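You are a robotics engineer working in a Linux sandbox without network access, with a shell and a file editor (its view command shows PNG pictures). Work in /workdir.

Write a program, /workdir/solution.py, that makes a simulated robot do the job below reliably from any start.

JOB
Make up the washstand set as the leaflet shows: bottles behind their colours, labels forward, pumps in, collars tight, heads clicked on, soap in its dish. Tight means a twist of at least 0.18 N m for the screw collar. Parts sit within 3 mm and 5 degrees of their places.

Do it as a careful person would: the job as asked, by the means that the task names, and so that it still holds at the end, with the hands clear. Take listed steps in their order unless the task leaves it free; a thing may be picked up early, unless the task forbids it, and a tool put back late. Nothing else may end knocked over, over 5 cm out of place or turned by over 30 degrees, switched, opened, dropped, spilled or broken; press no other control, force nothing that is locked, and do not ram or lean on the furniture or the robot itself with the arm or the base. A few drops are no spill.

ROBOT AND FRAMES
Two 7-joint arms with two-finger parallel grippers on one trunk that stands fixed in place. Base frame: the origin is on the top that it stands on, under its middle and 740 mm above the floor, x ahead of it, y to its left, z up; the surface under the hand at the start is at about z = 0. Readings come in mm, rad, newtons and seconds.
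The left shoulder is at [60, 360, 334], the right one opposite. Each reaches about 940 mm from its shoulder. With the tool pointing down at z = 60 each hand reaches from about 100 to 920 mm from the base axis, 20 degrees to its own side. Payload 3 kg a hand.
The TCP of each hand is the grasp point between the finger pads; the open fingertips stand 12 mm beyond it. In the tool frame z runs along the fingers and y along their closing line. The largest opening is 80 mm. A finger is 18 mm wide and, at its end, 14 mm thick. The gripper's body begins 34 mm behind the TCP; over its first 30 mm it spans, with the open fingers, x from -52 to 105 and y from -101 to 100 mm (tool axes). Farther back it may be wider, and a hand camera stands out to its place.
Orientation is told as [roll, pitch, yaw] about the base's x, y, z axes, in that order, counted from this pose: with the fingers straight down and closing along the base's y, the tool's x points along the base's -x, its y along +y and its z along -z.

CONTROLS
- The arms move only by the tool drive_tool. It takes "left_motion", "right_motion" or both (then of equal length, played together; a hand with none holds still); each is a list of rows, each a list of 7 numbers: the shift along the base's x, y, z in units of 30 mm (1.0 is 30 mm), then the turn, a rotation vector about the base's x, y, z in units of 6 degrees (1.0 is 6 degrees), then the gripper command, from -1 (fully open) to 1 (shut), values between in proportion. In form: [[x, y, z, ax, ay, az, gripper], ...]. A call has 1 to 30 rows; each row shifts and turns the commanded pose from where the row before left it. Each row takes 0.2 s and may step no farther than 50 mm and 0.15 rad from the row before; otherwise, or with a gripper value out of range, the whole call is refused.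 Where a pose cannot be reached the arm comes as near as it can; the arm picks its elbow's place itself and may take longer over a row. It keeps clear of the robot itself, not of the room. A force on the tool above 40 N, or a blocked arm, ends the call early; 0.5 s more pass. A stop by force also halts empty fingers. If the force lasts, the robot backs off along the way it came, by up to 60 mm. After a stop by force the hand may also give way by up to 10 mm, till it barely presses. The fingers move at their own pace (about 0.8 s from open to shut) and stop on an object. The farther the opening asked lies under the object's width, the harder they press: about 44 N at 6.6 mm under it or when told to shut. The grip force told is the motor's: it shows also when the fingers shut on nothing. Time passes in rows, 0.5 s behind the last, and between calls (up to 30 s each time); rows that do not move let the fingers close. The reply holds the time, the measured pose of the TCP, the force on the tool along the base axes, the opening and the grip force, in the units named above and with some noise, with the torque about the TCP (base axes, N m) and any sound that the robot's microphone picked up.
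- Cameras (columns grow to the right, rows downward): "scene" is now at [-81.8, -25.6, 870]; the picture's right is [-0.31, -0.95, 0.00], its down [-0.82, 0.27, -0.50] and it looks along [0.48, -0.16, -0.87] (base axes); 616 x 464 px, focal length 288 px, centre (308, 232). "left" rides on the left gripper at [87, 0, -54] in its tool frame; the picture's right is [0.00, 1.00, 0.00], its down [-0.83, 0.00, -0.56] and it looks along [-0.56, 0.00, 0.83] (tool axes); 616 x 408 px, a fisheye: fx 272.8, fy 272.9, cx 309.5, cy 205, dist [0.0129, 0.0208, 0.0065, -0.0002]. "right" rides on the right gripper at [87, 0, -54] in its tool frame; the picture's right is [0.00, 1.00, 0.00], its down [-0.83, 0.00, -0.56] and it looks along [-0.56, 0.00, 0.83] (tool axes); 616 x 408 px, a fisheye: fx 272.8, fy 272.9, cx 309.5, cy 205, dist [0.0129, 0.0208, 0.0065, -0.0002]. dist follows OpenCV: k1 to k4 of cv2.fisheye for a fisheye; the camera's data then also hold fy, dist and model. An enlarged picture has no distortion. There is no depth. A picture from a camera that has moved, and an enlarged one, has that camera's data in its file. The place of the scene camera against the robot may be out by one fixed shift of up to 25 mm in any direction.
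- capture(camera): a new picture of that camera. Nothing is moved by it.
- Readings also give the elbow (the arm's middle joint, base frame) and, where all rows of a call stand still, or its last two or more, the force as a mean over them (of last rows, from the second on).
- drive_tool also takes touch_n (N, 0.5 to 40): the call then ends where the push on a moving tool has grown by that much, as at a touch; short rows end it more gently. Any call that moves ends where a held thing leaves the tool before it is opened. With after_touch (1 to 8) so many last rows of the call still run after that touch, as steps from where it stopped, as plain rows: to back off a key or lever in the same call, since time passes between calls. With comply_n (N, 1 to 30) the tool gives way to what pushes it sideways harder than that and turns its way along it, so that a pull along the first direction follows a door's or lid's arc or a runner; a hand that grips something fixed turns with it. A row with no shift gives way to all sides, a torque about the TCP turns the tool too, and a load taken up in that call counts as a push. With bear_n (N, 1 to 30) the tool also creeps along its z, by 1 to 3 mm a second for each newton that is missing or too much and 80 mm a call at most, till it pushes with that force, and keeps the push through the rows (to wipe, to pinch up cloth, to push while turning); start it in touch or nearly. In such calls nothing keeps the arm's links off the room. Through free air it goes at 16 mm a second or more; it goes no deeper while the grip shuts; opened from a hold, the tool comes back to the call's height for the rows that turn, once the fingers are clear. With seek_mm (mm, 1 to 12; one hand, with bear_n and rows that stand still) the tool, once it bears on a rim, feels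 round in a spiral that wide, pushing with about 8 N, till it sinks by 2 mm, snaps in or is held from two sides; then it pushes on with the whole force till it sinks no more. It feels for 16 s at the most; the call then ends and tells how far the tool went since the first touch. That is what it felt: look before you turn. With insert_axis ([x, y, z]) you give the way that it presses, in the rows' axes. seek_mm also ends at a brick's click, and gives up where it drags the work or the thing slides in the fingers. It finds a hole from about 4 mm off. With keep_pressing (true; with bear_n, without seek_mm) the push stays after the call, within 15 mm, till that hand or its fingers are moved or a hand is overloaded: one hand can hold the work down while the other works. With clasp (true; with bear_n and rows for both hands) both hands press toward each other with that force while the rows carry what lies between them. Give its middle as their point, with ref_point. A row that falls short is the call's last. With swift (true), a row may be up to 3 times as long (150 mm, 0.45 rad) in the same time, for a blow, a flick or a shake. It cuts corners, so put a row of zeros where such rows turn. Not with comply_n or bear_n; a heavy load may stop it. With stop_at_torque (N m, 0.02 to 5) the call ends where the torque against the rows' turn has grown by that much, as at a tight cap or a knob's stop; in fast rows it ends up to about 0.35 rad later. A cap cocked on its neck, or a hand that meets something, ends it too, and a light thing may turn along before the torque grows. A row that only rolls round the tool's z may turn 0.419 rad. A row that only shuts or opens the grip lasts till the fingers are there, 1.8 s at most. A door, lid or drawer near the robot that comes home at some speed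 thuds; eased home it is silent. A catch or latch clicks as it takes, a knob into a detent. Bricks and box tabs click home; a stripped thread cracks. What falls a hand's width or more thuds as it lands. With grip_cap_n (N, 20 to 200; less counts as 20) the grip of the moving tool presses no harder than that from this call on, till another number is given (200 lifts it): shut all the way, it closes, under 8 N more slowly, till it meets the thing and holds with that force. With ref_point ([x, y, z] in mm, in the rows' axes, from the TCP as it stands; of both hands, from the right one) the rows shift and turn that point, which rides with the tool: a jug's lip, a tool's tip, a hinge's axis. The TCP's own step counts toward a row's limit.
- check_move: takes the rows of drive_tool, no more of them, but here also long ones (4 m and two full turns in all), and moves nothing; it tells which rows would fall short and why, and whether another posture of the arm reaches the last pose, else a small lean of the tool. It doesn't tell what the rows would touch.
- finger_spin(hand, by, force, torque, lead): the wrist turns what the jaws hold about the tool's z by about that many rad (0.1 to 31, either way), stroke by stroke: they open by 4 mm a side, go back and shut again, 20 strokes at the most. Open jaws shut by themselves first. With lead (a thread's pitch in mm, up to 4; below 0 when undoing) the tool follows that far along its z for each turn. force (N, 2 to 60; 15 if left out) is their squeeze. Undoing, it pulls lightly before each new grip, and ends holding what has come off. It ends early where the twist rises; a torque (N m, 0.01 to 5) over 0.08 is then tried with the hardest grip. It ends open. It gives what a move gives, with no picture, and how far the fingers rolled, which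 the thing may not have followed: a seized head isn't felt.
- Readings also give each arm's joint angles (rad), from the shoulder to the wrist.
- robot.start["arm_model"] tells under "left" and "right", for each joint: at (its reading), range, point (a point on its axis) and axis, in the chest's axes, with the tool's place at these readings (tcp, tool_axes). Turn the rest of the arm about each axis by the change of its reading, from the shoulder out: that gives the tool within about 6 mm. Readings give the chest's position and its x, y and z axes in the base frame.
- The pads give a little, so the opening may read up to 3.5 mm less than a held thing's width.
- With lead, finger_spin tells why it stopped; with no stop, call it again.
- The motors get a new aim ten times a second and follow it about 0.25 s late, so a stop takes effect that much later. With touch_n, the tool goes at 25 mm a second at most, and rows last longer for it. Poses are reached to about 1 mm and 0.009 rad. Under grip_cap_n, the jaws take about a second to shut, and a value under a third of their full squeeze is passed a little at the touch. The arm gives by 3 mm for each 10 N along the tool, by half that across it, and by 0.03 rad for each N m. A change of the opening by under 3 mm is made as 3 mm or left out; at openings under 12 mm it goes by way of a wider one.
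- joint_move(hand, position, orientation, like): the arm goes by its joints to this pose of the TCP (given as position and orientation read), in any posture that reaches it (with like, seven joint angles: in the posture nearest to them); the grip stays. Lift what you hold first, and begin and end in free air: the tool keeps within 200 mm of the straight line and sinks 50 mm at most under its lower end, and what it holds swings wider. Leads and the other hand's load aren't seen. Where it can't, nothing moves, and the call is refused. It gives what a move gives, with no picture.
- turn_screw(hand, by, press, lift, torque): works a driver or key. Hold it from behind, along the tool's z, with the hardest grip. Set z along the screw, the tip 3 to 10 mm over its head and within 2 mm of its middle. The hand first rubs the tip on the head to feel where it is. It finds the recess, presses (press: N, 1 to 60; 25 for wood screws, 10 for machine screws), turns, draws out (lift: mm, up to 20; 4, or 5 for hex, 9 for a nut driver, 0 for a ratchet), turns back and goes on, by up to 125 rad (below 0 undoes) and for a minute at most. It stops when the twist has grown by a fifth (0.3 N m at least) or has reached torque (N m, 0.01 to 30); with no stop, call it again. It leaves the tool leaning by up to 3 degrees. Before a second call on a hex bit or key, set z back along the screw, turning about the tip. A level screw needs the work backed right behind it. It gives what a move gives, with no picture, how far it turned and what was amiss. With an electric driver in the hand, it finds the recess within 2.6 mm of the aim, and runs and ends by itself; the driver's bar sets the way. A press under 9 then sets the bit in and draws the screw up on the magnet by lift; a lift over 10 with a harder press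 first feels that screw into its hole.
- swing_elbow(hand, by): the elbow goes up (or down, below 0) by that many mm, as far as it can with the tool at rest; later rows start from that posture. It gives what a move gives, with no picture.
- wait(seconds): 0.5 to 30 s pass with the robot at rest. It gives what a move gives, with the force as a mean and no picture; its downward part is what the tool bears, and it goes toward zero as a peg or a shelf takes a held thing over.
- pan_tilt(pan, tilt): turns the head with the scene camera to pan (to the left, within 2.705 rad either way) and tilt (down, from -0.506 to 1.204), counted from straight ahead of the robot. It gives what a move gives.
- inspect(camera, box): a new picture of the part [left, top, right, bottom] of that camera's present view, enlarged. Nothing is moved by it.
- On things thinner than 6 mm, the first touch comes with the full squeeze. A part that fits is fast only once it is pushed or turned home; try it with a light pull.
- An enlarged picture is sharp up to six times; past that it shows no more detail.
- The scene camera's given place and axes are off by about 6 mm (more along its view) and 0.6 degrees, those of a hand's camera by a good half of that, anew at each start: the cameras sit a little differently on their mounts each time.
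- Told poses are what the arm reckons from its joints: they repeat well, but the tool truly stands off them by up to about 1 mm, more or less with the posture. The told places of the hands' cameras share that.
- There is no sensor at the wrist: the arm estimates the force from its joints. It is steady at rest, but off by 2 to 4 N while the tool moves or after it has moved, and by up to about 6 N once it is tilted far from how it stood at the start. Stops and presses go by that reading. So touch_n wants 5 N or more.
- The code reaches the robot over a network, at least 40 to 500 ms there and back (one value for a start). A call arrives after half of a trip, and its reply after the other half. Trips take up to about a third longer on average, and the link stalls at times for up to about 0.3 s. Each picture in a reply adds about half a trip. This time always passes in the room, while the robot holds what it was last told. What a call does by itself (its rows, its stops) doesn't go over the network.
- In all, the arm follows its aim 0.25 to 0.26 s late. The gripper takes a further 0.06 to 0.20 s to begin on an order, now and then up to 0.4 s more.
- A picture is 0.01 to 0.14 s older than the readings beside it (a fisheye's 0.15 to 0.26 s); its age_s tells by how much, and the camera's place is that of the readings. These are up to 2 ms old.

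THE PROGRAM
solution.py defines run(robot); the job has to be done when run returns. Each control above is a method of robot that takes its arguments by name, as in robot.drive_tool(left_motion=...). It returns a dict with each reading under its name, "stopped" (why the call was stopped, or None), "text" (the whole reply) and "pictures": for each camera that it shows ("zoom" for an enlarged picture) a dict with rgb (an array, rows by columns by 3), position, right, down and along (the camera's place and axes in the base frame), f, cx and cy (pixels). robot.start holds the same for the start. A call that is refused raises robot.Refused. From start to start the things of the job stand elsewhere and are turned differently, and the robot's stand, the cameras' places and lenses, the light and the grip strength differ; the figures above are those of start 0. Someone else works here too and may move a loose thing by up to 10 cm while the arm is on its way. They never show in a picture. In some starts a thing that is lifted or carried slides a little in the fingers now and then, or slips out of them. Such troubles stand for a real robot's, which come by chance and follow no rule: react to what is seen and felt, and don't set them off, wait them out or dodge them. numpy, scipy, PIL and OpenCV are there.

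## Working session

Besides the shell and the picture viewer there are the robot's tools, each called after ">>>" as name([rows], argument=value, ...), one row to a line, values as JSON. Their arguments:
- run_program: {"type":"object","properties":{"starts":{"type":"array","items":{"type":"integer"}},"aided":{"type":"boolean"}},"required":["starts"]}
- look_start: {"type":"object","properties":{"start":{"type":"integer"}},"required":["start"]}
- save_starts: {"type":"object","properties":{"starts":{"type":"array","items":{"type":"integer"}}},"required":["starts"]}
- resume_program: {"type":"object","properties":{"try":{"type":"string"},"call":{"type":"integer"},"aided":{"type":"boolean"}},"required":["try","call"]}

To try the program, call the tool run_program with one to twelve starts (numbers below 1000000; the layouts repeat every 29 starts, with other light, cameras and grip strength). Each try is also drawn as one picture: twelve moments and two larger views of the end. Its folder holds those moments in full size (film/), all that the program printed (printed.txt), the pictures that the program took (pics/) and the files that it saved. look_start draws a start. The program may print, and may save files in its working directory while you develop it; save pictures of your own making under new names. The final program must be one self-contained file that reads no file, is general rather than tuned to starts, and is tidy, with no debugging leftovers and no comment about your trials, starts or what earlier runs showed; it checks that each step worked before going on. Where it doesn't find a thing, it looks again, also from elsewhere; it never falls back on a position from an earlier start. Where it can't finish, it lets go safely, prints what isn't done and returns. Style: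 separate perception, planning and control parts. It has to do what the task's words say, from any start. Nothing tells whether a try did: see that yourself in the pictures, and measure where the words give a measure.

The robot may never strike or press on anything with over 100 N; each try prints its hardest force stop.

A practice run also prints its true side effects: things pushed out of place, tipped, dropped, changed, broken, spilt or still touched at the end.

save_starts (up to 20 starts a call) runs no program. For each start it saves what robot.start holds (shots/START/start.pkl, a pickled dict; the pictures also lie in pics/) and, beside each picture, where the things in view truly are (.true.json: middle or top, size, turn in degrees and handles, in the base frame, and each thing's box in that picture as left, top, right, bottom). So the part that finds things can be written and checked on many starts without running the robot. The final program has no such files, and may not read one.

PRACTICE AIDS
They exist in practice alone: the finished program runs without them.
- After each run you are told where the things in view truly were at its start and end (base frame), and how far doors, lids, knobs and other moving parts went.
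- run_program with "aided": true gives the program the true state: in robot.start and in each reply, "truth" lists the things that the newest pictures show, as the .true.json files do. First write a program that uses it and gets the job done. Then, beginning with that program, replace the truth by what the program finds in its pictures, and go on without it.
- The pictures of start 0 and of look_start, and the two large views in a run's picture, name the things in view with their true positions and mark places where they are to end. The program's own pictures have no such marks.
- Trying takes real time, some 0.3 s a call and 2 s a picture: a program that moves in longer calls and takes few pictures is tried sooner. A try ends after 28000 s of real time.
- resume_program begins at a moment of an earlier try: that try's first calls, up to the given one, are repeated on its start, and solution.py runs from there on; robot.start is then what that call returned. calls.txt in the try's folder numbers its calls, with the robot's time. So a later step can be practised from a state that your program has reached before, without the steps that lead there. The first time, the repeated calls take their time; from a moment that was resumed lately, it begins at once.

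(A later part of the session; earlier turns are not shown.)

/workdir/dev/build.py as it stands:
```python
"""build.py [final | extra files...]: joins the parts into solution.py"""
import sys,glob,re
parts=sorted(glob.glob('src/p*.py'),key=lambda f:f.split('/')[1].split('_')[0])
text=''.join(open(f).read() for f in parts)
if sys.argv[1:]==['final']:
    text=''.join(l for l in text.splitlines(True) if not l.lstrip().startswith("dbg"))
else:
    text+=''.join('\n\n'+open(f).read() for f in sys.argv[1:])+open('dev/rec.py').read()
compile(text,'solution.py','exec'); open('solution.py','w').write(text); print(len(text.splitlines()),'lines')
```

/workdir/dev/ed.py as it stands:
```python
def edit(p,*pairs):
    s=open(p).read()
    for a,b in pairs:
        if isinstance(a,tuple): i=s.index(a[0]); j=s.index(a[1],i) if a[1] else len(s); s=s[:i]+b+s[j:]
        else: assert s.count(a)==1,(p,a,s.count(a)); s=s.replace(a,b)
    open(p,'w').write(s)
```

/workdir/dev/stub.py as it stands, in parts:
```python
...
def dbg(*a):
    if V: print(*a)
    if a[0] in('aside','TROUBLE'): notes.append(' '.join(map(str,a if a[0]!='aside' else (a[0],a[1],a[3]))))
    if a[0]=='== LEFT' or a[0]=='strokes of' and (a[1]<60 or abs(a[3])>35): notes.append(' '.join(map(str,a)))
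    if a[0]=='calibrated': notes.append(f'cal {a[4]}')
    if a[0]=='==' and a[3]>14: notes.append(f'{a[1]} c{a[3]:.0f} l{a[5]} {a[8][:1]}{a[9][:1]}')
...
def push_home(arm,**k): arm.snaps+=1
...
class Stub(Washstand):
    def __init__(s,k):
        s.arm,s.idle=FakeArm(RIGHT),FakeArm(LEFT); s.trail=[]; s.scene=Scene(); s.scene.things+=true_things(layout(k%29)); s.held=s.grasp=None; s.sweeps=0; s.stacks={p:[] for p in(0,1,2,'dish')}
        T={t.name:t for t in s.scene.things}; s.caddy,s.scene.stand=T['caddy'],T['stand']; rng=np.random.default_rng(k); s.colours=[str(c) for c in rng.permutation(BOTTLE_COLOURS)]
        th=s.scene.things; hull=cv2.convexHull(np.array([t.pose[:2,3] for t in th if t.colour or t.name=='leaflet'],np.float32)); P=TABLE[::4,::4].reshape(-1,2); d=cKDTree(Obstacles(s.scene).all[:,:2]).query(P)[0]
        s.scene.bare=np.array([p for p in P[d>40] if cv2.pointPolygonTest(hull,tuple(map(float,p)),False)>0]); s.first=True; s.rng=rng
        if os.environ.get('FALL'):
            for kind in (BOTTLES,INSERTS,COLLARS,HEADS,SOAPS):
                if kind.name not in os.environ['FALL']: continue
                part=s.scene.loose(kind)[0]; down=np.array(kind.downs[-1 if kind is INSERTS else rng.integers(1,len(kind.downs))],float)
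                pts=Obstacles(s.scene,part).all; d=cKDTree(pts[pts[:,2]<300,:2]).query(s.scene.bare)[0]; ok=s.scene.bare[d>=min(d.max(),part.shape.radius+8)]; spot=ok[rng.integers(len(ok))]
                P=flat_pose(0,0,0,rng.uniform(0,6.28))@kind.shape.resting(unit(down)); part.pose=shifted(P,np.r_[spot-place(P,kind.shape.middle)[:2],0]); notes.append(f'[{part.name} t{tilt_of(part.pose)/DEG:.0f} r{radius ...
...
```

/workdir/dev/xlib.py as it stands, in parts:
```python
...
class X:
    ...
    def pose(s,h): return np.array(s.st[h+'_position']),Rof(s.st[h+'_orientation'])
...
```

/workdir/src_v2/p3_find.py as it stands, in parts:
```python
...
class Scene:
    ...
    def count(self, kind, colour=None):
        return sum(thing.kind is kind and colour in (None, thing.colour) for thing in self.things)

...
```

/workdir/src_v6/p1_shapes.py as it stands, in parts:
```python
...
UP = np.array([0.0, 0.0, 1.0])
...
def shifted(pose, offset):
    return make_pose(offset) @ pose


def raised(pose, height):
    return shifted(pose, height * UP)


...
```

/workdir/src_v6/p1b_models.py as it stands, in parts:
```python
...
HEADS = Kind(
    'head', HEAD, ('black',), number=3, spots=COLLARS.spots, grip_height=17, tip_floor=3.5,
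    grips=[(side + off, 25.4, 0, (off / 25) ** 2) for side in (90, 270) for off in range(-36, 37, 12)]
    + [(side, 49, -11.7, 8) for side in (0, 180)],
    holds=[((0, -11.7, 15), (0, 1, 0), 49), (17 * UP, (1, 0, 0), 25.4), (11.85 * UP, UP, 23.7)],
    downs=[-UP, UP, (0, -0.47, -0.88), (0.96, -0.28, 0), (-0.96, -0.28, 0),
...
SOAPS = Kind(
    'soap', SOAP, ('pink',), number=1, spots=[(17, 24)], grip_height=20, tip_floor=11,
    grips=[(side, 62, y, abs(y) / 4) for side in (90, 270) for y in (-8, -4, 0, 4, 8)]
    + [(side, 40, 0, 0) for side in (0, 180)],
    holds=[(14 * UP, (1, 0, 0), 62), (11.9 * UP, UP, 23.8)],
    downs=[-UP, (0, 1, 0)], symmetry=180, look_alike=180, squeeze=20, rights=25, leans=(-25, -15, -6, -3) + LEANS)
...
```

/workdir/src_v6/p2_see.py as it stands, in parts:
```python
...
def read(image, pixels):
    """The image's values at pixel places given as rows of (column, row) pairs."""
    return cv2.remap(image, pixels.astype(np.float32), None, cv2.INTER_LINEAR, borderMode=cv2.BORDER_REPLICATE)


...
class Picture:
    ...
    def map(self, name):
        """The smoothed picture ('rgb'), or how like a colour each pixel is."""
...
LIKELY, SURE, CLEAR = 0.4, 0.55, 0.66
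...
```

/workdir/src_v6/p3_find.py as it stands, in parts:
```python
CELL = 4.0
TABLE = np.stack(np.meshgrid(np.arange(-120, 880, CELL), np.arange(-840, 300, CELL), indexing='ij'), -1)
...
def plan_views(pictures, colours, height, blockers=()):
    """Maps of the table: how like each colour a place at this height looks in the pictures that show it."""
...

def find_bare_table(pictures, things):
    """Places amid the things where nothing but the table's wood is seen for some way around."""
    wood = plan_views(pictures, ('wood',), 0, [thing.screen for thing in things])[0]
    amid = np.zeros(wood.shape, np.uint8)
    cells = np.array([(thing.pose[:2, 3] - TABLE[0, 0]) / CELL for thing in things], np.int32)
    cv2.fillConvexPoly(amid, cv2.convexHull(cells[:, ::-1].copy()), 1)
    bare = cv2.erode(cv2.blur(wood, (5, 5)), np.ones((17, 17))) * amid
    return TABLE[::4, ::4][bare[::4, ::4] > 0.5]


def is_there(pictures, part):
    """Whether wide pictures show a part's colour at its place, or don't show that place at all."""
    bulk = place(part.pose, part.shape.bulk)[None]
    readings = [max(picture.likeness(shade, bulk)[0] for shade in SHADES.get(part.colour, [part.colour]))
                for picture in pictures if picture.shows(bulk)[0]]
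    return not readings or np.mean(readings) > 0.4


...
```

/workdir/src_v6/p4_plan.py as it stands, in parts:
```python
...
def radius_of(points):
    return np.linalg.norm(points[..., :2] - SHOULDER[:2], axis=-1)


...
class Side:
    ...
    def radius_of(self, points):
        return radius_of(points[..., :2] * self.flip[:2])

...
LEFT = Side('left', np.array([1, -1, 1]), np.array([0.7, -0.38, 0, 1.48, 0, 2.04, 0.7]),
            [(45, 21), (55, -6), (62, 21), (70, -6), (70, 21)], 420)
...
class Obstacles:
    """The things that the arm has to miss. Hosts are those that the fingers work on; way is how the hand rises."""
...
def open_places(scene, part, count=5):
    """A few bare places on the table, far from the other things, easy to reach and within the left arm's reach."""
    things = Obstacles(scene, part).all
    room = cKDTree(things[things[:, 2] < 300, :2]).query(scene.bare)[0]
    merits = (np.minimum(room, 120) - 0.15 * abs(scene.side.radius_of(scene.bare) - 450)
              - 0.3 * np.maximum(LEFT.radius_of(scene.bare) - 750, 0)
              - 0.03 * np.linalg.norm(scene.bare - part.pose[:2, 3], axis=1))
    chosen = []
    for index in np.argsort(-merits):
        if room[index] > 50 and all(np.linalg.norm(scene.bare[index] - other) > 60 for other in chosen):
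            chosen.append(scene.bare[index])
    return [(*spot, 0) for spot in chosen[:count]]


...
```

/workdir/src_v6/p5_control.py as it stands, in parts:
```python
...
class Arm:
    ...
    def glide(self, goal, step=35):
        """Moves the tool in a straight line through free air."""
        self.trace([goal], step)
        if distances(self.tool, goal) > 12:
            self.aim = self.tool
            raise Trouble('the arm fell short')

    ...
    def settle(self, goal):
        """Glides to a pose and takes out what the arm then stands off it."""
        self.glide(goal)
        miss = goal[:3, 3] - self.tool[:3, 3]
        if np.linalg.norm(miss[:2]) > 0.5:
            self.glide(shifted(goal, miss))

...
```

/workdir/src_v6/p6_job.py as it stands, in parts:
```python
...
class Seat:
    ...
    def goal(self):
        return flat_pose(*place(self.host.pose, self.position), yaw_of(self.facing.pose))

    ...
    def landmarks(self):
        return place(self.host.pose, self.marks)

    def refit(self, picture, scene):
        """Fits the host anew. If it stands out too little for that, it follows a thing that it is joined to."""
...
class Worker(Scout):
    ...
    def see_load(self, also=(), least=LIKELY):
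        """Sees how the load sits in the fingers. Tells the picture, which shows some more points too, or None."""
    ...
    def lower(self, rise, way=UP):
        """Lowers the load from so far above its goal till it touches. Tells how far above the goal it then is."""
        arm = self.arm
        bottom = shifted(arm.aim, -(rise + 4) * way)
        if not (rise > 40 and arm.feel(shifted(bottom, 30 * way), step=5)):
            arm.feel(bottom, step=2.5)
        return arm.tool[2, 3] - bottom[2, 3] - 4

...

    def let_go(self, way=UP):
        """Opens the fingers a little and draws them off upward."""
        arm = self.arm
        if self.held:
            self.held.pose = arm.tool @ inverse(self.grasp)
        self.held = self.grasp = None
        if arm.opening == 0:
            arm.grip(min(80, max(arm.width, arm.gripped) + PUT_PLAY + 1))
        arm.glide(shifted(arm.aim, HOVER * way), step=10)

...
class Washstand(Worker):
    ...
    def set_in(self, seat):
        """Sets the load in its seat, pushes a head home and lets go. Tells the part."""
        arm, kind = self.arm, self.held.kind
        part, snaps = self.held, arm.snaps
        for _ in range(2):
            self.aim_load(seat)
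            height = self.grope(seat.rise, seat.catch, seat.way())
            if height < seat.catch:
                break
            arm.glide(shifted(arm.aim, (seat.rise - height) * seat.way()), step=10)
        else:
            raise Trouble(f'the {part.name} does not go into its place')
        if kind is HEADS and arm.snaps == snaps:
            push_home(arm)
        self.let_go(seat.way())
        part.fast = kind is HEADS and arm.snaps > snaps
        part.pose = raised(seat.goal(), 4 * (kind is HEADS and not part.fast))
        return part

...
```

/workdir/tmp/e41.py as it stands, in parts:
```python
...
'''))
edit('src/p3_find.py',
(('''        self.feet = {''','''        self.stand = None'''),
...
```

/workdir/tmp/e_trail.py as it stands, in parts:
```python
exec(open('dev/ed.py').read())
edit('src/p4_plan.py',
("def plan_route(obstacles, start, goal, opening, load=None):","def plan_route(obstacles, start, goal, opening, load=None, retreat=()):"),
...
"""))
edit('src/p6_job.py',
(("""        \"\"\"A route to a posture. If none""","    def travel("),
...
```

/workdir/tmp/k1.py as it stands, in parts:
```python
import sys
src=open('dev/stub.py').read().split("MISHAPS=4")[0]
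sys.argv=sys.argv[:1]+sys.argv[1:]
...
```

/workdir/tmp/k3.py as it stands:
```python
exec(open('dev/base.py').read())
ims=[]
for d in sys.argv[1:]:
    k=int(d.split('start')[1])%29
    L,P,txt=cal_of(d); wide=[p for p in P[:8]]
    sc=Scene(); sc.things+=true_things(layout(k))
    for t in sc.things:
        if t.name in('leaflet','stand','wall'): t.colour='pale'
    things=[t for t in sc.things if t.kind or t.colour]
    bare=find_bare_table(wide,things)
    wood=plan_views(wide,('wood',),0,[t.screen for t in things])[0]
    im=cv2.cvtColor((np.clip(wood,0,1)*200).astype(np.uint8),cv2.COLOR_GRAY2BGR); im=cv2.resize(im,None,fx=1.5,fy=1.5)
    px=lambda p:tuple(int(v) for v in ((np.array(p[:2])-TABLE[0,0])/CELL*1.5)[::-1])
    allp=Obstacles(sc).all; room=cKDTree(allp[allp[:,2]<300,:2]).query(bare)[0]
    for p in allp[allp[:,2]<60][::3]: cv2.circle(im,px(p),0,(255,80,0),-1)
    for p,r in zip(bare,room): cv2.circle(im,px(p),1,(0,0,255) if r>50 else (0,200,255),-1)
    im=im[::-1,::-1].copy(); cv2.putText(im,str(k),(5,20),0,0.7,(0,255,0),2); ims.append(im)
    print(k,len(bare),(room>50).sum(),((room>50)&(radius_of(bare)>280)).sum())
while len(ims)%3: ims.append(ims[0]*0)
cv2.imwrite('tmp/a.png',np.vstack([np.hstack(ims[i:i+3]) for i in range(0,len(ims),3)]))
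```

View /workdir/tmp/a.png

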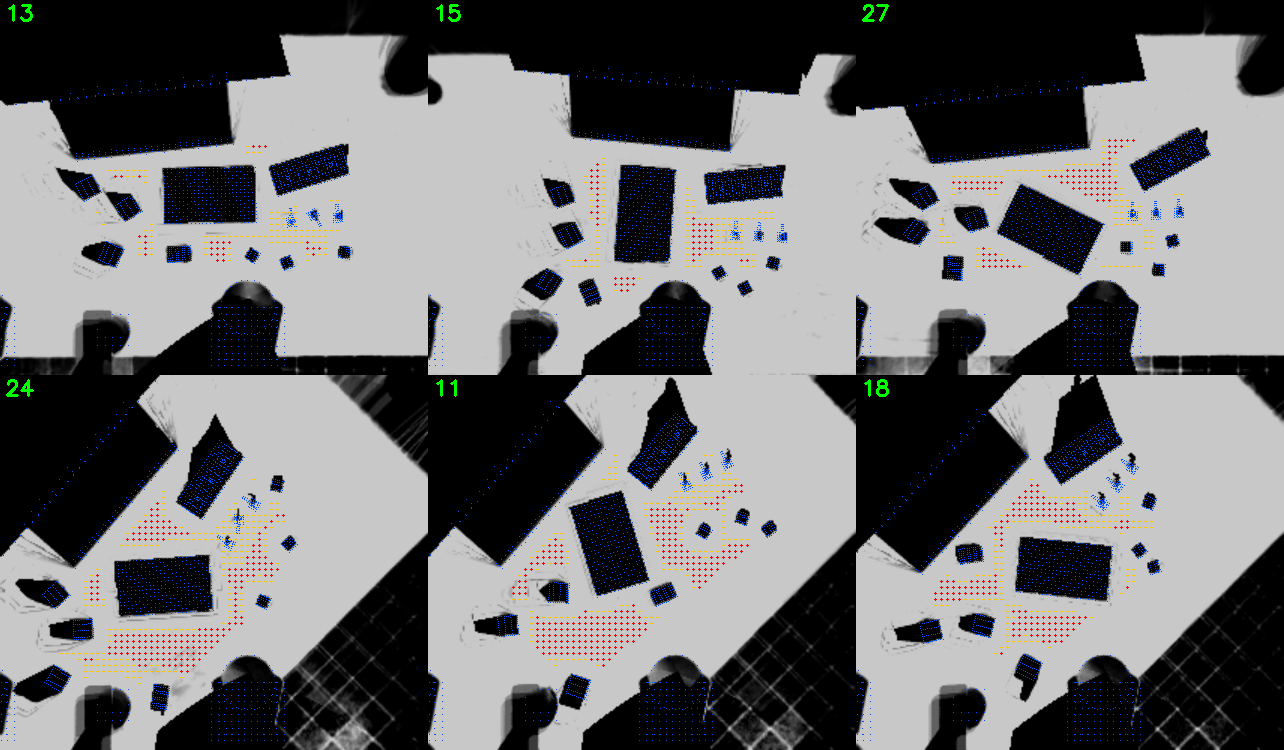

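```bash
cd /workdir && cat > tmp/e_bare.py <<'E'
exec(open('dev/ed.py').read())
edit('src/p3_find.py',
(("def find_bare_table","def is_there"),
'''def find_bare_table(pictures, things):
    """Places amid the things, or near them and far from all else, where the table's wood is seen all round.

    The heads stand on a board that looks like the table, so places near them don't count.
    """
    def distance_to(cells):
        return CELL * cv2.distanceTransform(np.pad(~cells, 1).astype(np.uint8), cv2.DIST_L2, 5)[1:-1, 1:-1]
    taken = cv2.blur(plan_views(pictures, ('wood',), 0, [thing.screen for thing in things])[0], (5, 5)) < 0.5
    hull = cv2.convexHull(np.array([thing.pose[:2, 3] for thing in things], np.float32))
    outside = -np.array([[cv2.pointPolygonTest(hull, cell, True) for cell in row] for row in TABLE.tolist()])
    bare = (distance_to(taken) > 38) & ((outside < 0) | (outside < 140) & (distance_to(taken & (outside > 100)) > 110))
    for head in (thing for thing in things if thing.kind is HEADS):
        bare &= np.linalg.norm(TABLE - head.pose[:2, 3], axis=2) > 80
    return TABLE[::4, ::4][bare[::4, ::4]]


'''))
edit('src/p4_plan.py',
("""              - 0.3 * np.maximum(LEFT.radius_of(scene.bare) - 750, 0)
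""","""              - 0.3 * np.maximum(LEFT.radius_of(scene.bare) - 750, 0) - np.maximum(290 - radius_of(scene.bare), 0)
"""))
E
python3 tmp/e_bare.py && sed -i 's/^    im=im\[::-1,::-1\].copy()/    sc.bare=bare\n    for n,p in enumerate(open_places(sc,sc.loose(COLLARS)[0])): cv2.circle(im,px(p),8-n,(0,160,0),2)\n    im=im[::-1,::-1].copy()/' tmp/k3.py && python3 tmp/k3.py runs/044_start{129,131,143,140,127,134}
```

```text
13 417 320 258
15 354 262 203
27 421 303 248
24 533 361 268
11 602 456 351
18 468 320 248
```

View /workdir/tmp/a.png

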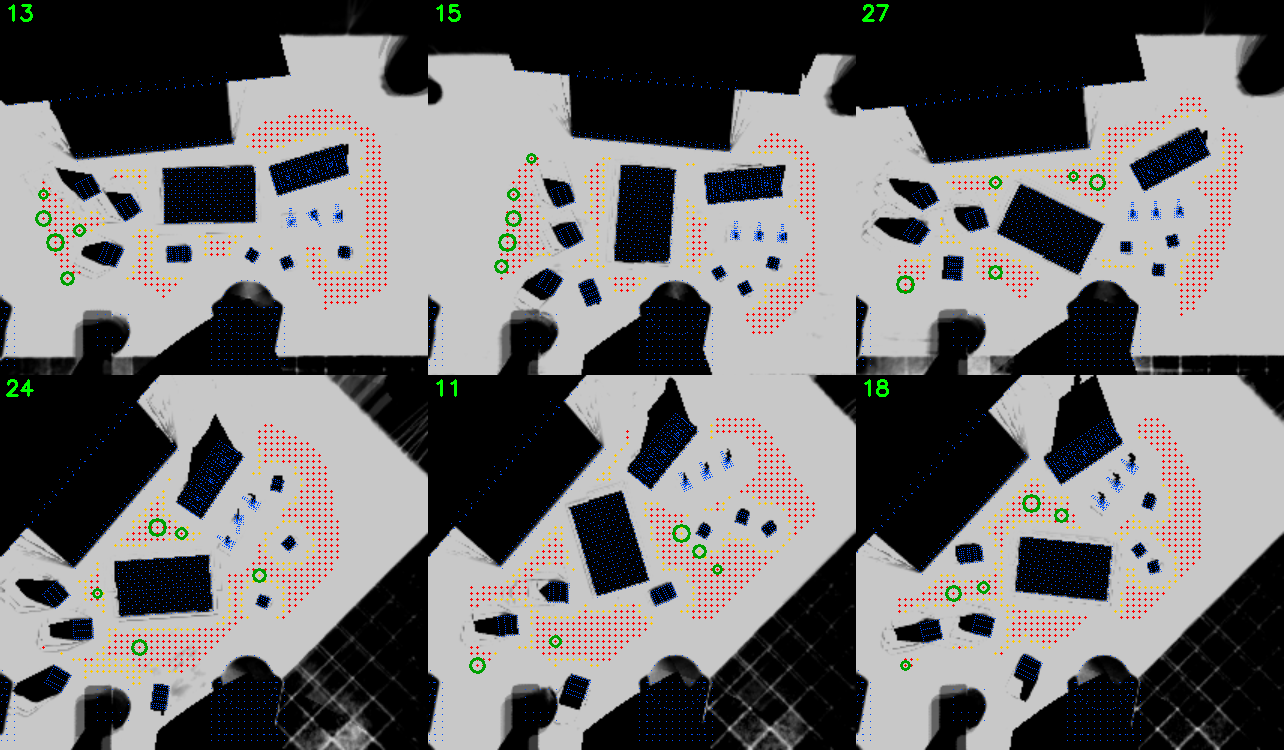

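```bash
cd /workdir && cat > tmp/e_soap.py <<'E'
exec(open('dev/ed.py').read())
edit('src/p6_job.py',
("""    def let_go(self, way=UP):""",
'''    def centre_load(self, seat):
        """Sees how far the load is off the middle of the wide seat that it rests in, and takes that out."""
        picture = self.see_load(seat.landmarks(), SURE)
        if picture:
            seat.refit(picture, self.scene)
            miss = (seat.goal() - self.held.pose)[:3, 3] * (1, 1, 0)
            dbg('centre', miss)
            if 0.8 < np.linalg.norm(miss) < 5:
                over = shifted(self.arm.tool, miss + 3 * UP)
                self.arm.glide(raised(self.arm.tool, 3))
                self.arm.settle(over)
                self.lower(3)

    def let_go(self, way=UP):'''),
("""        if kind is HEADS and arm.snaps == snaps:
            push_home(arm)
""","""        if kind is HEADS and arm.snaps == snaps:
            push_home(arm)
        if kind is SOAPS:
            with suppress(Trouble):
                self.centre_load(seat)
"""))
edit('dev/stub.py',
("s.scene.bare=np.array([p for p in P[d>40] if cv2.pointPolygonTest(hull,tuple(map(float,p)),False)>0]);",
"big=Obstacles(s.scene,hosts=[t for t in th if t.kind or t.name in('caddy','stand')]).foreign; far=cKDTree(big[big[:,2]<300,:2]).query(P)[0]; o=-np.array([cv2.pointPolygonTest(hull,tuple(map(float,p)),True) for p in P]); hd=np.min([np.linalg.norm(P-t.pose[:2,3],axis=1) for t in th if t.kind is HEADS],0); s.scene.bare=P[(d>40)&(hd>80)&((o<0)|(o<140)&(far>110)&(P[:,1]<190)&(P[:,1]>-300))];"))
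E
python3 tmp/e_soap.py && (seq 0 28 | timeout 570 xargs -n1 -P2 python3 dev/stub.py > tmp/stub_all.txt 2>&1; sort -n tmp/stub_all.txt | sed -E 's/out[0-9]+\/[0-9]+s; ?//g; s/out[0-9]+\/[0-9]+s//; s/rrt [0-9]+s; ?//g; s/(rrt FAIL [0-9]+s; ?)+/F /g' | cut -c1-200)
```

```text
0 45s 221 soap c20 l10 ; 
1 40s 217 
2 44s 235 
3 329s 98 F label green bottle False 2; yellow bottle c17 l10 ; F green bottle c21 l20 D; aside green bottle 0; strokes of 45 lean 41; 
4 39s 220 green bottle c21 l20 D; aside green bottle 0; 
5 42s 174 green bottle c22 l34 D; aside green bottle 0; 
6 88s 188 F 
7 107s 127 F 
8 49s 206 soap c16 l3 
9 49s 102 soap c14 l3 ; 
10 58s 206 
12 76s 268 collar c42 l26 DC; aside collar 0; strokes of 45 lean 41; soap c25 l3 D; aside soap 0
```

```bash
cd /workdir && ps aux --sort=-%cpu | head -6 | cut -c1-160; pkill -f dev/stub.py; export OMP_NUM_THREADS=1 OPENBLAS_NUM_THREADS=1; (seq 13 28 | timeout 560 xargs -n1 -P2 python3 dev/stub.py > tmp/stub_all.txt 2>&1; sort -n tmp/stub_all.txt | sed -E 's/out[0-9]+\/[0-9]+s; ?//g; s/out[0-9]+\/[0-9]+s//; s/rrt [0-9]+s; ?//g; s/(rrt FAIL [0-9]+s; ?)+/F /g' | cut -c1-200)
```

```text
USER       PID %CPU %MEM    VSZ   RSS TTY      STAT START   TIME COMMAND
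root         1  0.3  0.3  67308 15356 ?        S<Ll Jan01   8:00 /process_api --firecracker-init --addr 0.0.0.0:2024 --max-ws-buffer-size 32768 --block-local-co
root     16383  0.3  0.0      0     0 ?        I    00:03   0:24 [kdamond.0]
root        15  0.0  0.0      0     0 ?        I    Jan01   0:14 [rcu_preempt]
root        43  0.0  0.0      0     0 ?        SN   Jan01   0:10 [khugepaged]
13 27s 69 collar c19 l20 ; soap c17 l3 ; 
14 29s 174 
15 33s 91 strokes of 30 lean -30; collar c15 l48 ; soap c18 l15 ; 
16 26s 283 
17 29s 195 
18 55s 219 F 
19 26s 184 
20 28s 179 green bottle c14 l10 ; soap c14 l6 
21 67s 132 soap c40 l23 DC; aside soap 0; strokes of 45 lean 27; collar c18 l20 ; collar c37 l23 DC; aside collar 0; soap c16 l10 D; aside soap 0; == LEFT install; sweep 5; cal 4; 
22 25s 191 
23 47s 169 soap c22 l34 D; aside soap 0; soap c15 l0 ; F 
24 69s 249 green bottle c24 l41 D; aside green bottle 0; soap c26 l10 D; F aside soap 0; 
25 35s 116 
26 21s 188 green bottle c19 l0 D; aside green bottle 0; == LEFT tighten; sweep 5; cal 4; collar c14 l48 ; collar c15 l48 
27 32s 144 strokes of 30 lean -30; 
28 24s 240 green bottle c22 l34 D; aside green bottle 0; strokes of 45 lean 20
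```

```bash
cd /workdir && python3 dev/build.py dev/truth.py && rm -rf src_v6 && cp -r src src_v6
```

```text
2771 lines
```

>>> run_program(starts=[158,160,157,166,171,168,148,145,153,154], aided=true)

```text
start 158: the program ran to its end; ended at 1098 s after 671 calls; force stops 0; side effects: none; picture: runs/045_start158/film.png
truly, at the start (base frame, mm): cement caddy middle [358.0, -259.0, 18.0], turned 91.0 degrees; yellow pump bottle middle [377.0, 66.0, 57.0], turned -62.0 degrees; pump insert middle [406.0, -467.0, 89.0], turned -73.0 degrees; green pump bottle middle [201.0, 4.0, 57.0], turned -114.0 degrees; pump insert middle [424.0, -524.0, 89.0], turned -73.0 degrees; purple pump bottle middle [324.0, -42.0, 57.0], turned 123.0 degrees; pump insert middle [441.0, -581.0, 89.0], turned -73.0 degrees; pink soap cake middle [202.0, -177.0, 12.0], turned 94.0 degrees; screw collar middle [198.0, -373.0, 9.0], turned -122.0 degrees; pump head middle [299.0, -475.0, 20.0], turned 95.0 degrees; screw collar middle [178.0, -465.0, 9.0], turned -68.0 degrees; pump head middle [298.0, -540.0, 20.0], turned -55.0 degrees; screw collar middle [206.0, -618.0, 9.0], turned -97.0 degrees; pump head middle [311.0, -599.0, 20.0], turned 95.0 degrees; washstand set leaflet middle [568.0, -103.0, 133.0], turned -84.0 degrees; pump stand middle [424.0, -524.0, 62.0], turned -73.0 degrees
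truly, at the end (base frame, mm): cement caddy middle [358.0, -259.0, 18.0], turned 91.0 degrees; yellow pump bottle middle [325.0, -341.0, 69.0], turned 91.0 degrees; pump insert middle [322.0, -260.0, 89.0], turned 15.0 degrees; green pump bottle middle [322.0, -260.0, 69.0], turned 91.0 degrees; pump insert middle [322.0, -181.0, 89.0], turned 138.0 degrees; purple pump bottle middle [321.0, -180.0, 69.0], turned 91.0 degrees; pump insert middle [326.0, -340.0, 89.0], turned -77.0 degrees; pink soap cake middle [402.0, -257.0, 24.0], turned -88.0 degrees; screw collar middle [322.0, -260.0, 121.0], turned 24.0 degrees; pump head middle [333.0, -181.0, 159.0], turned 91.0 degrees; screw collar middle [321.0, -180.0, 121.0], turned -6.0 degrees; pump head middle [338.0, -340.0, 159.0], turned 91.0 degrees; screw collar middle [325.0, -341.0, 121.0], turned 123.0 degrees; pump head middle [334.0, -260.0, 159.0], turned 91.0 degrees; pump stand middle [424.0, -524.0, 62.0], turned -73.0 degrees; washstand set leaflet middle [568.0, -103.0, 133.0], turned -84.0 degrees
The washstand set is made up.
calls 671 pictures 98 cpu 53

start 160: the program ran to its end; ended at 1299 s after 834 calls; force stops 0; side effects: none; picture: runs/045_start160/film.png
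truly, at the start (base frame, mm): cement caddy middle [308.0, -279.0, 18.0], turned -4.0 degrees; yellow pump bottle middle [357.0, -59.0, 57.0], turned -71.0 degrees; pump insert middle [377.0, -481.0, 89.0], turned -84.0 degrees; green pump bottle middle [127.0, -25.0, 57.0], turned 57.0 degrees; pump insert middle [384.0, -541.0, 89.0], turned -84.0 degrees; purple pump bottle middle [251.0, -80.0, 57.0], turned -63.0 degrees; pump insert middle [390.0, -600.0, 89.0], turned -84.0 degrees; pink soap cake middle [100.0, -132.0, 12.0], turned -158.0 degrees; screw collar middle [151.0, -476.0, 9.0], turned -62.0 degrees; pump head middle [265.0, -519.0, 20.0], turned 87.0 degrees; screw collar middle [111.0, -545.0, 9.0], turned -61.0 degrees; pump head middle [261.0, -581.0, 20.0], turned 87.0 degrees; screw collar middle [178.0, -620.0, 9.0], turned -104.0 degrees; pump head middle [258.0, -643.0, 20.0], turned 87.0 degrees; pump stand middle [384.0, -541.0, 62.0], turned -84.0 degrees; washstand set leaflet middle [588.0, -304.0, 133.0], turned -95.0 degrees
truly, at the end (base frame, mm): cement caddy middle [308.0, -278.0, 18.0], turned -4.0 degrees; yellow pump bottle middle [232.0, -237.0, 69.0], turned -5.0 degrees; pump insert middle [391.0, -250.0, 89.0], turned 96.0 degrees; green pump bottle middle [311.0, -243.0, 69.0], turned -4.0 degrees; pump insert middle [311.0, -243.0, 89.0], turned -54.0 degrees; purple pump bottle middle [391.0, -250.0, 69.0], turned -5.0 degrees; pump insert middle [231.0, -237.0, 89.0], turned -28.0 degrees; pink soap cake middle [305.0, -323.0, 24.0], turned -4.0 degrees; screw collar middle [391.0, -250.0, 121.0], turned -170.0 degrees; pump head middle [390.0, -261.0, 159.0], turned -5.0 degrees; screw collar middle [311.0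, -243.0, 121.0], turned -88.0 degrees; pump head middle [310.0, -255.0, 159.0], turned -5.0 degrees; screw collar middle [232.0, -237.0, 121.0], turned 148.0 degrees; pump head middle [231.0, -248.0, 159.0], turned -3.0 degrees; washstand set leaflet middle [588.0, -304.0, 133.0], turned -95.0 degrees; pump stand middle [384.0, -541.0, 62.0], turned -84.0 degrees
Mishap: the soap sits badly in the fingers.
The washstand set is made up.
calls 834 pictures 123 cpu 64

start 157: the program ran to its end; ended at 1324 s after 779 calls; force stops 0; side effects: none; picture: runs/045_start157/film.png
truly, at the start (base frame, mm): cement caddy middle [329.0, -250.0, 18.0], turned 73.0 degrees; yellow pump bottle middle [425.0, 106.0, 57.0], turned -9.0 degrees; pump insert middle [438.0, -499.0, 89.0], turned -90.0 degrees; green pump bottle middle [258.0, 64.0, 57.0], turned -119.0 degrees; pump insert middle [438.0, -559.0, 89.0], turned -90.0 degrees; purple pump bottle middle [350.0, -51.0, 57.0], turned 82.0 degrees; pump insert middle [438.0, -619.0, 89.0], turned -90.0 degrees; pink soap cake middle [17.0, -166.0, 12.0], turned 89.0 degrees; screw collar middle [173.0, -395.0, 9.0], turned -105.0 degrees; pump head middle [305.0, -505.0, 20.0], turned 88.0 degrees; screw collar middle [144.0, -521.0, 9.0], turned -95.0 degrees; pump head middle [302.0, -567.0, 20.0], turned 88.0 degrees; pump head middle [300.0, -629.0, 20.0], turned 88.0 degrees; pump stand middle [438.0, -559.0, 62.0], turned -90.0 degrees; washstand set leaflet middle [599.0, -185.0, 133.0], turned -94.0 degrees; peg board middle [291.0, -566.0, 8.0], turned -92.0 degrees
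truly, at the end (base frame, mm): cement caddy middle [329.0, -250.0, 18.0], turned 73.0 degrees; yellow pump bottle middle [273.0, -316.0, 69.0], turned 73.0 degrees; pump insert middle [319.0, -163.0, 89.0], turned -9.0 degrees; green pump bottle middle [297.0, -240.0, 69.0], turned 73.0 degrees; pump insert middle [297.0, -240.0, 89.0], turned 3.0 degrees; purple pump bottle middle [320.0, -163.0, 69.0], turned 73.0 degrees; pump insert middle [273.0, -317.0, 89.0], turned -77.0 degrees; pink soap cake middle [372.0, -263.0, 24.0], turned -107.0 degrees; screw collar middle [297.0, -240.0, 121.0], turned 105.0 degrees; pump head middle [284.0, -320.0, 159.0], turned 73.0 degrees; screw collar middle [320.0, -163.0, 121.0], turned 79.0 degrees; pump head middle [308.0, -244.0, 159.0], turned 73.0 degrees; screw collar middle [273.0, -316.0, 121.0], turned -32.0 degrees; pump head middle [330.0, -166.0, 159.0], turned 73.0 degrees; washstand set leaflet middle [599.0, -185.0, 133.0], turned -94.0 degrees; pump stand middle [438.0, -559.0, 62.0], turned -90.0 degrees
The washstand set is made up.
calls 779 pictures 107 cpu 63

start 166: the program ran to its end; ended at 1385 s after 897 calls; force stops 0; side effects: none; picture: runs/045_start166/film.png
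truly, at the start (base frame, mm): cement caddy middle [215.0, -171.0, 18.0], turned -3.0 degrees; yellow pump bottle middle [350.0, 126.0, 57.0], turned -76.0 degrees; pump insert middle [400.0, -450.0, 89.0], turned -90.0 degrees; green pump bottle middle [144.0, -30.0, 57.0], turned -108.0 degrees; pump insert middle [400.0, -510.0, 89.0], turned -90.0 degrees; purple pump bottle middle [247.0, -25.0, 57.0], turned 44.0 degrees; pump insert middle [400.0, -570.0, 89.0], turned -90.0 degrees; pink soap cake middle [172.0, -310.0, 12.0], turned 88.0 degrees; screw collar middle [177.0, -420.0, 9.0], turned -93.0 degrees; pump head middle [303.0, -389.0, 20.0], turned 85.0 degrees; pump head middle [298.0, -451.0, 20.0], turned 85.0 degrees; screw collar middle [228.0, -583.0, 9.0], turned 17.0 degrees; pump head middle [292.0, -513.0, 20.0], turned 85.0 degrees; washstand set leaflet middle [582.0, -216.0, 133.0], turned -83.0 degrees; pump stand middle [400.0, -510.0, 62.0], turned -90.0 degrees; peg board middle [286.0, -450.0, 8.0], turned -95.0 degrees
truly, at the end (base frame, mm): cement caddy middle [215.0, -171.0, 18.0], turned -3.0 degrees; yellow pump bottle middle [138.0, -132.0, 69.0], turned -4.0 degrees; pump insert middle [216.0, -135.0, 89.0], turned -96.0 degrees; green pump bottle middle [217.0, -136.0, 69.0], turned -3.0 degrees; pump insert middle [297.0, -140.0, 89.0], turned 106.0 degrees; purple pump bottle middle [297.0, -141.0, 69.0], turned -4.0 degrees; pump insert middle [138.0, -132.0, 89.0], turned 17.0 degrees; pink soap cake middle [212.0, -215.0, 24.0], turned -4.0 degrees; screw collar middle [297.0, -141.0, 121.0], turned 76.0 degrees; pump head middle [297.0, -152.0, 159.0], turned -4.0 degrees; screw collar middle [217.0, -136.0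, 121.0], turned 121.0 degrees; pump head middle [216.0, -147.0, 161.0], turned -4.0 degrees; screw collar middle [138.0, -132.0, 121.0], turned -39.0 degrees; pump head middle [137.0, -143.0, 159.0], turned -3.0 degrees; washstand set leaflet middle [582.0, -216.0, 133.0], turned -83.0 degrees; peg board middle [286.0, -449.0, 8.0], turned -95.0 degrees
Mishap: the pump is not where it was.
The washstand set is made up.
calls 897 pictures 134 cpu 84

start 171: the program ran to its end; ended at 1445 s after 742 calls; force stops 0; side effects: none; picture: runs/045_start171/film.png
truly, at the start (base frame, mm): cement caddy middle [250.0, -216.0, 18.0], turned 126.0 degrees; yellow pump bottle middle [355.0, 150.0, 57.0], turned -36.0 degrees; pump insert middle [473.0, -485.0, 89.0], turned -106.0 degrees; green pump bottle middle [177.0, 111.0, 57.0], turned -130.0 degrees; pump insert middle [456.0, -543.0, 89.0], turned -106.0 degrees; purple pump bottle middle [357.0, 14.0, 57.0], turned -49.0 degrees; pump insert middle [440.0, -601.0, 89.0], turned -106.0 degrees; pink soap cake middle [161.0, 18.0, 12.0], turned -113.0 degrees; screw collar middle [196.0, -427.0, 9.0], turned -85.0 degrees; pump head middle [333.0, -438.0, 20.0], turned 98.0 degrees; screw collar middle [124.0, -494.0, 9.0], turned -45.0 degrees; pump head middle [342.0, -499.0, 20.0], turned 98.0 degrees; screw collar middle [229.0, -532.0, 9.0], turned -93.0 degrees; pump head middle [331.0, -553.0, 20.0], turned 96.0 degrees; pump stand middle [456.0, -543.0, 62.0], turned -106.0 degrees; washstand set leaflet middle [609.0, -186.0, 133.0], turned -74.0 degrees
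truly, at the end (base frame, mm): cement caddy middle [250.0, -216.0, 18.0], turned 126.0 degrees; yellow pump bottle middle [268.0, -301.0, 69.0], turned 124.0 degrees; pump insert middle [175.0, -171.0, 89.0], turned -35.0 degrees; green pump bottle middle [222.0, -236.0, 69.0], turned 125.0 degrees; pump insert middle [269.0, -301.0, 89.0], turned -54.0 degrees; purple pump bottle middle [176.0, -171.0, 69.0], turned 125.0 degrees; pump insert middle [221.0, -236.0, 89.0], turned -75.0 degrees; pink soap cake middle [287.0, -190.0, 24.0], turned -55.0 degrees; screw collar middle [176.0, -171.0, 121.0], turned 178.0 degrees; pump head middle [231.0, -229.0, 160.0], turned 127.0 degrees; screw collar middle [268.0, -301.0, 121.0], turned 125.0 degrees; pump head middle [278.0, -294.0, 159.0], turned 126.0 degrees; screw collar middle [222.0, -236.0, 121.0], turned -88.0 degrees; pump head middle [185.0, -164.0, 159.0], turned 126.0 degrees; washstand set leaflet middle [609.0, -186.0, 133.0], turned -74.0 degrees; peg board middle [330.0, -501.0, 8.0], turned -82.0 degrees
The washstand set is made up.
calls 742 pictures 114 cpu 45

start 168: the program ran to its end; ended at 1435 s after 900 calls; force stops 0; side effects: none; picture: runs/045_start168/film.png
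truly, at the start (base frame, mm): cement caddy middle [285.0, -212.0, 18.0], turned -35.0 degrees; yellow pump bottle middle [347.0, 118.0, 57.0], turned -141.0 degrees; pump insert middle [408.0, -430.0, 89.0], turned -67.0 degrees; green pump bottle middle [244.0, 9.0, 57.0], turned -101.0 degrees; pump insert middle [431.0, -485.0, 89.0], turned -67.0 degrees; purple pump bottle middle [403.0, 20.0, 57.0], turned -73.0 degrees; pump insert middle [455.0, -541.0, 89.0], turned -67.0 degrees; pink soap cake middle [95.0, 6.0, 12.0], turned -61.0 degrees; screw collar middle [221.0, -455.0, 9.0], turned -102.0 degrees; pump head middle [312.0, -448.0, 20.0], turned 90.0 degrees; screw collar middle [150.0, -522.0, 9.0], turned -81.0 degrees; pump head middle [312.0, -510.0, 20.0], turned 90.0 degrees; screw collar middle [205.0, -551.0, 9.0], turned -111.0 degrees; pump head middle [312.0, -572.0, 20.0], turned 90.0 degrees; washstand set leaflet middle [591.0, -108.0, 133.0], turned -97.0 degrees; pump stand middle [431.0, -485.0, 62.0], turned -67.0 degrees
truly, at the end (base frame, mm): cement caddy middle [285.0, -212.0, 18.0], turned -35.0 degrees; yellow pump bottle middle [241.0, -137.0, 69.0], turned -35.0 degrees; pump insert middle [306.0, -185.0, 89.0], turned 87.0 degrees; green pump bottle middle [306.0, -185.0, 69.0], turned -36.0 degrees; pump insert middle [371.0, -231.0, 89.0], turned 116.0 degrees; purple pump bottle middle [371.0, -231.0, 69.0], turned -36.0 degrees; pump insert middle [241.0, -138.0, 89.0], turned 11.0 degrees; pink soap cake middle [259.0, -248.0, 24.0], turned 144.0 degrees; screw collar middle [371.0, -231.0, 121.0], turned -161.0 degrees; pump head middle [365.0, -240.0, 159.0], turned -35.0 degrees; screw collar middle [306.0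, -185.0, 121.0], turned -44.0 degrees; pump head middle [299.0, -194.0, 160.0], turned -36.0 degrees; screw collar middle [241.0, -137.0, 121.0], turned 166.0 degrees; pump head middle [234.0, -147.0, 159.0], turned -35.0 degrees; pump stand middle [431.0, -485.0, 62.0], turned -67.0 degrees; peg board middle [300.0, -509.0, 8.0], turned -90.0 degrees
Mishap: the soap sits badly in the fingers.
Mishap: the move was stopped: stopped in row 5 (right hand): the held thing left the tool; the commanded pose is now the measured one.
Mishap: the soap sits badly in the fingers.
The washstand set is made up.
calls 900 pictures 142 cpu 98

start 148: the program ran to its end; ended at 1154 s after 705 calls; force stops 0; side effects: none; picture: runs/045_start148/film.png
truly, at the start (base frame, mm): cement caddy middle [284.0, -171.0, 18.0], turned 164.0 degrees; yellow pump bottle middle [204.0, 154.0, 57.0], turned -43.0 degrees; pump insert middle [527.0, -245.0, 89.0], turned -32.0 degrees; green pump bottle middle [103.0, 84.0, 57.0], turned -64.0 degrees; pump insert middle [579.0, -276.0, 89.0], turned -32.0 degrees; purple pump bottle middle [302.0, 74.0, 57.0], turned 15.0 degrees; pump insert middle [630.0, -308.0, 89.0], turned -32.0 degrees; pink soap cake middle [396.0, -26.0, 12.0], turned 147.0 degrees; screw collar middle [375.0, -393.0, 9.0], turned -28.0 degrees; pump head middle [441.0, -300.0, 20.0], turned 134.0 degrees; screw collar middle [340.0, -472.0, 9.0], turned -48.0 degrees; pump head middle [484.0, -344.0, 20.0], turned 134.0 degrees; screw collar middle [435.0, -438.0, 9.0], turned -102.0 degrees; pump head middle [531.0, -396.0, 20.0], turned -35.0 degrees; washstand set leaflet middle [527.0, 77.0, 133.0], turned -48.0 degrees;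 pump stand middle [579.0, -276.0, 62.0], turned -32.0 degrees
truly, at the end (base frame, mm): cement caddy middle [285.0, -171.0, 18.0], turned 164.0 degrees; yellow pump bottle middle [353.0, -226.0, 69.0], turned 164.0 degrees; pump insert middle [353.0, -226.0, 89.0], turned -28.0 degrees; green pump bottle middle [276.0, -204.0, 69.0], turned 164.0 degrees; pump insert middle [277.0, -205.0, 89.0], turned -5.0 degrees; purple pump bottle middle [198.0, -183.0, 69.0], turned 163.0 degrees; pump insert middle [198.0, -183.0, 89.0], turned -4.0 degrees; pink soap cake middle [297.0, -128.0, 24.0], turned -16.0 degrees; screw collar middle [276.0, -204.0, 121.0], turned -149.0 degrees; pump head middle [356.0, -214.0, 159.0], turned 165.0 degrees; screw collar middle [198.0, -183.0, 121.0], turned 138.0 degrees; pump head middle [280.0, -193.0, 159.0], turned 165.0 degrees; screw collar middle [353.0, -226.0, 121.0], turned -168.0 degrees; pump head middle [201.0, -172.0, 159.0], turned 165.0 degrees; washstand set leaflet middle [527.0, 77.0, 133.0], turned -48.0 degrees; pump stand middle [579.0, -276.0, 62.0], turned -32.0 degrees
The washstand set is made up.
calls 705 pictures 105 cpu 215

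start 145: the program ran to its end; ended at 1084 s after 602 calls; force stops 1, the hardest at 41 N; side effects: none; picture: runs/045_start145/film.png
truly, at the start (base frame, mm): cement caddy middle [432.0, -274.0, 18.0], turned 50.0 degrees; yellow pump bottle middle [255.0, 68.0, 57.0], turned 28.0 degrees; pump insert middle [614.0, -295.0, 89.0], turned -46.0 degrees; green pump bottle middle [140.0, 29.0, 57.0], turned -28.0 degrees; pump insert middle [656.0, -338.0, 89.0], turned -46.0 degrees; purple pump bottle middle [329.0, -16.0, 57.0], turned -161.0 degrees; pump insert middle [698.0, -381.0, 89.0], turned -46.0 degrees; pink soap cake middle [115.0, -130.0, 12.0], turned 127.0 degrees; screw collar middle [402.0, -482.0, 9.0], turned -61.0 degrees; pump head middle [535.0, -356.0, 20.0], turned 24.0 degrees; screw collar middle [458.0, -516.0, 9.0], turned -18.0 degrees; pump head middle [583.0, -405.0, 20.0], turned 138.0 degrees; screw collar middle [487.0, -596.0, 9.0], turned -19.0 degrees; pump head middle [629.0, -447.0, 20.0], turned 138.0 degrees; washstand set leaflet middle [560.0, 8.0, 133.0], turned -51.0 degrees; peg board middle [575.0, -414.0, 8.0], turned -42.0 degrees
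truly, at the end (base frame, mm): cement caddy middle [432.0, -274.0, 18.0], turned 50.0 degrees; yellow pump bottle middle [354.0, -313.0, 69.0], turned 49.0 degrees; pump insert middle [406.0, -251.0, 89.0], turned 127.0 degrees; green pump bottle middle [406.0, -252.0, 69.0], turned 50.0 degrees; pump insert middle [456.0, -189.0, 89.0], turned -176.0 degrees; purple pump bottle middle [457.0, -189.0, 69.0], turned 50.0 degrees; pump insert middle [354.0, -314.0, 89.0], turned 53.0 degrees; pink soap cake middle [466.0, -302.0, 24.0], turned -130.0 degrees; screw collar middle [354.0, -313.0, 121.0], turned 173.0 degrees; pump head middle [465.0, -196.0, 159.0], turned 52.0 degrees; screw collar middle [457.0, -189.0, 121.0], turned -130.0 degrees; pump head middle [415.0, -259.0, 159.0], turned 50.0 degrees; screw collar middle [406.0, -252.0, 121.0], turned 78.0 degrees; pump head middle [363.0, -321.0, 159.0], turned 50.0 degrees; peg board middle [575.0, -414.0, 8.0], turned -42.0 degrees; pump stand middle [656.0, -338.0, 62.0], turned -46.0 degrees
Mishap: the grip missed the collar.
The washstand set is made up.
calls 602 pictures 101 cpu 53

start 153: the program ran to its end; ended at 1718 s after 1123 calls; force stops 1, the hardest at 56 N; side effects: none; picture: runs/045_start153/film.png
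truly, at the start (base frame, mm): cement caddy middle [399.0, -265.0, 18.0], turned 134.0 degrees; yellow pump bottle middle [165.0, 41.0, 57.0], turned -137.0 degrees; pump insert middle [642.0, -301.0, 89.0], turned -51.0 degrees; green pump bottle middle [189.0, -133.0, 57.0], turned 73.0 degrees; pump insert middle [680.0, -348.0, 89.0], turned -51.0 degrees; purple pump bottle middle [301.0, -38.0, 57.0], turned 81.0 degrees; pump insert middle [718.0, -394.0, 89.0], turned -51.0 degrees; pink soap cake middle [264.0, -430.0, 12.0], turned 133.0 degrees; screw collar middle [421.0, -468.0, 9.0], turned -28.0 degrees; pump head middle [556.0, -377.0, 20.0], turned 136.0 degrees; screw collar middle [475.0, -447.0, 9.0], turned -45.0 degrees; pump head middle [600.0, -420.0, 20.0], turned 136.0 degrees; screw collar middle [397.0, -523.0, 9.0], turned -52.0 degrees; pump head middle [560.0, -553.0, 12.0], turned -51.0 degrees; washstand set leaflet middle [519.0, 35.0, 133.0], turned -28.0 degrees; peg board middle [592.0, -428.0, 8.0], turned -44.0 degrees
truly, at the end (base frame, mm): cement caddy middle [399.0, -265.0, 18.0], turned 134.0 degrees; yellow pump bottle middle [430.0, -346.0, 69.0], turned 134.0 degrees; pump insert middle [430.0, -346.0, 89.0], turned 103.0 degrees; green pump bottle middle [374.0, -289.0, 69.0], turned 133.0 degrees; pump insert middle [374.0, -290.0, 89.0], turned -127.0 degrees; purple pump bottle middle [318.0, -232.0, 69.0], turned 136.0 degrees; pump insert middle [319.0, -232.0, 89.0], turned 88.0 degrees; pink soap cake middle [431.0, -233.0, 24.0], turned 134.0 degrees; screw collar middle [374.0, -289.0, 121.0], turned -35.0 degrees; pump head middle [439.0, -338.0, 159.0], turned 134.0 degrees; screw collar middle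 [318.0, -232.0, 121.0], turned 68.0 degrees; pump head middle [383.0, -282.0, 159.0], turned 134.0 degrees; screw collar middle [430.0, -346.0, 121.0], turned 103.0 degrees; pump head middle [327.0, -224.0, 159.0], turned 134.0 degrees; washstand set leaflet middle [519.0, 35.0, 133.0], turned -28.0 degrees; peg board middle [592.0, -428.0, 8.0], turned -44.0 degrees
Mishap: the hand did not get down to the green bottle.
Mishap: the move was stopped: stopped in row 5 (right hand): the held thing left the tool; the commanded pose is now the measured one.
Mishap: the arm was stopped: stopped (right hand): the held thing left the tool; the commanded pose is now the measured one.
Mishap: the arm was stopped: stopped (right hand): the force on the tool passed its limit at 56 N (the readings are from after the stop); the commanded pose is now the measured one.
Mishap: no green bottle was found.
Mishap: the move was stopped: stopped in row 5 (right hand): the held thing left the tool; the commanded pose is now the measured one.
Mishap: the move was stopped: stopped in row 4 (right hand): the held thing left the tool; the commanded pose is now the measured one.
Mishap: the spout does not point to the front.
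The washstand set is made up.
calls 1123 pictures 213 cpu 99

start 154: the program ran to its end; ended at 1042 s after 586 calls; force stops 0; side effects: none; picture: runs/045_start154/film.png
truly, at the start (base frame, mm): cement caddy middle [426.0, -170.0, 18.0], turned 45.0 degrees; yellow pump bottle middle [284.0, 53.0, 57.0], turned -33.0 degrees; pump insert middle [607.0, -298.0, 89.0], turned -51.0 degrees; green pump bottle middle [121.0, -74.0, 57.0], turned 163.0 degrees; pump insert middle [645.0, -345.0, 89.0], turned -51.0 degrees; purple pump bottle middle [270.0, -108.0, 57.0], turned 31.0 degrees; pump insert middle [683.0, -391.0, 89.0], turned -51.0 degrees; pink soap cake middle [206.0, -207.0, 12.0], turned 143.0 degrees; screw collar middle [379.0, -388.0, 9.0], turned -41.0 degrees; pump head middle [536.0, -396.0, 20.0], turned 139.0 degrees; screw collar middle [435.0, -417.0, 9.0], turned -62.0 degrees; pump head middle [583.0, -437.0, 20.0], turned 139.0 degrees; screw collar middle [528.0, -493.0, 9.0], turned -156.0 degrees; pump head middle [629.0, -478.0, 20.0], turned 139.0 degrees; washstand set leaflet middle [582.0, 26.0, 133.0], turned -48.0 degrees; peg board middle [575.0, -446.0, 8.0], turned -41.0 degrees
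truly, at the end (base frame, mm): cement caddy middle [426.0, -170.0, 18.0], turned 45.0 degrees; yellow pump bottle middle [345.0, -202.0, 69.0], turned 45.0 degrees; pump insert middle [346.0, -202.0, 89.0], turned 165.0 degrees; green pump bottle middle [401.0, -146.0, 69.0], turned 45.0 degrees; pump insert middle [459.0, -89.0, 89.0], turned 30.0 degrees; purple pump bottle middle [458.0, -89.0, 69.0], turned 45.0 degrees; pump insert middle [401.0, -145.0, 89.0], turned -153.0 degrees; pink soap cake middle [458.0, -201.0, 24.0], turned 45.0 degrees; screw collar middle [458.0, -89.0, 121.0], turned 172.0 degrees; pump head middle [354.0, -210.0, 159.0], turned 45.0 degrees; screw collar middle [401.0, -146.0, 121.0], turned 151.0 degrees; pump head middle [409.0, -154.0, 159.0], turned 44.0 degrees; screw collar middle [345.0, -202.0, 121.0], turned 57.0 degrees; pump head middle [467.0, -97.0, 159.0], turned 45.0 degrees; washstand set leaflet middle [582.0, 26.0, 133.0], turned -48.0 degrees; pump stand middle [645.0, -344.0, 62.0], turned -51.0 degrees
The washstand set is made up.
calls 586 pictures 93 cpu 50
```

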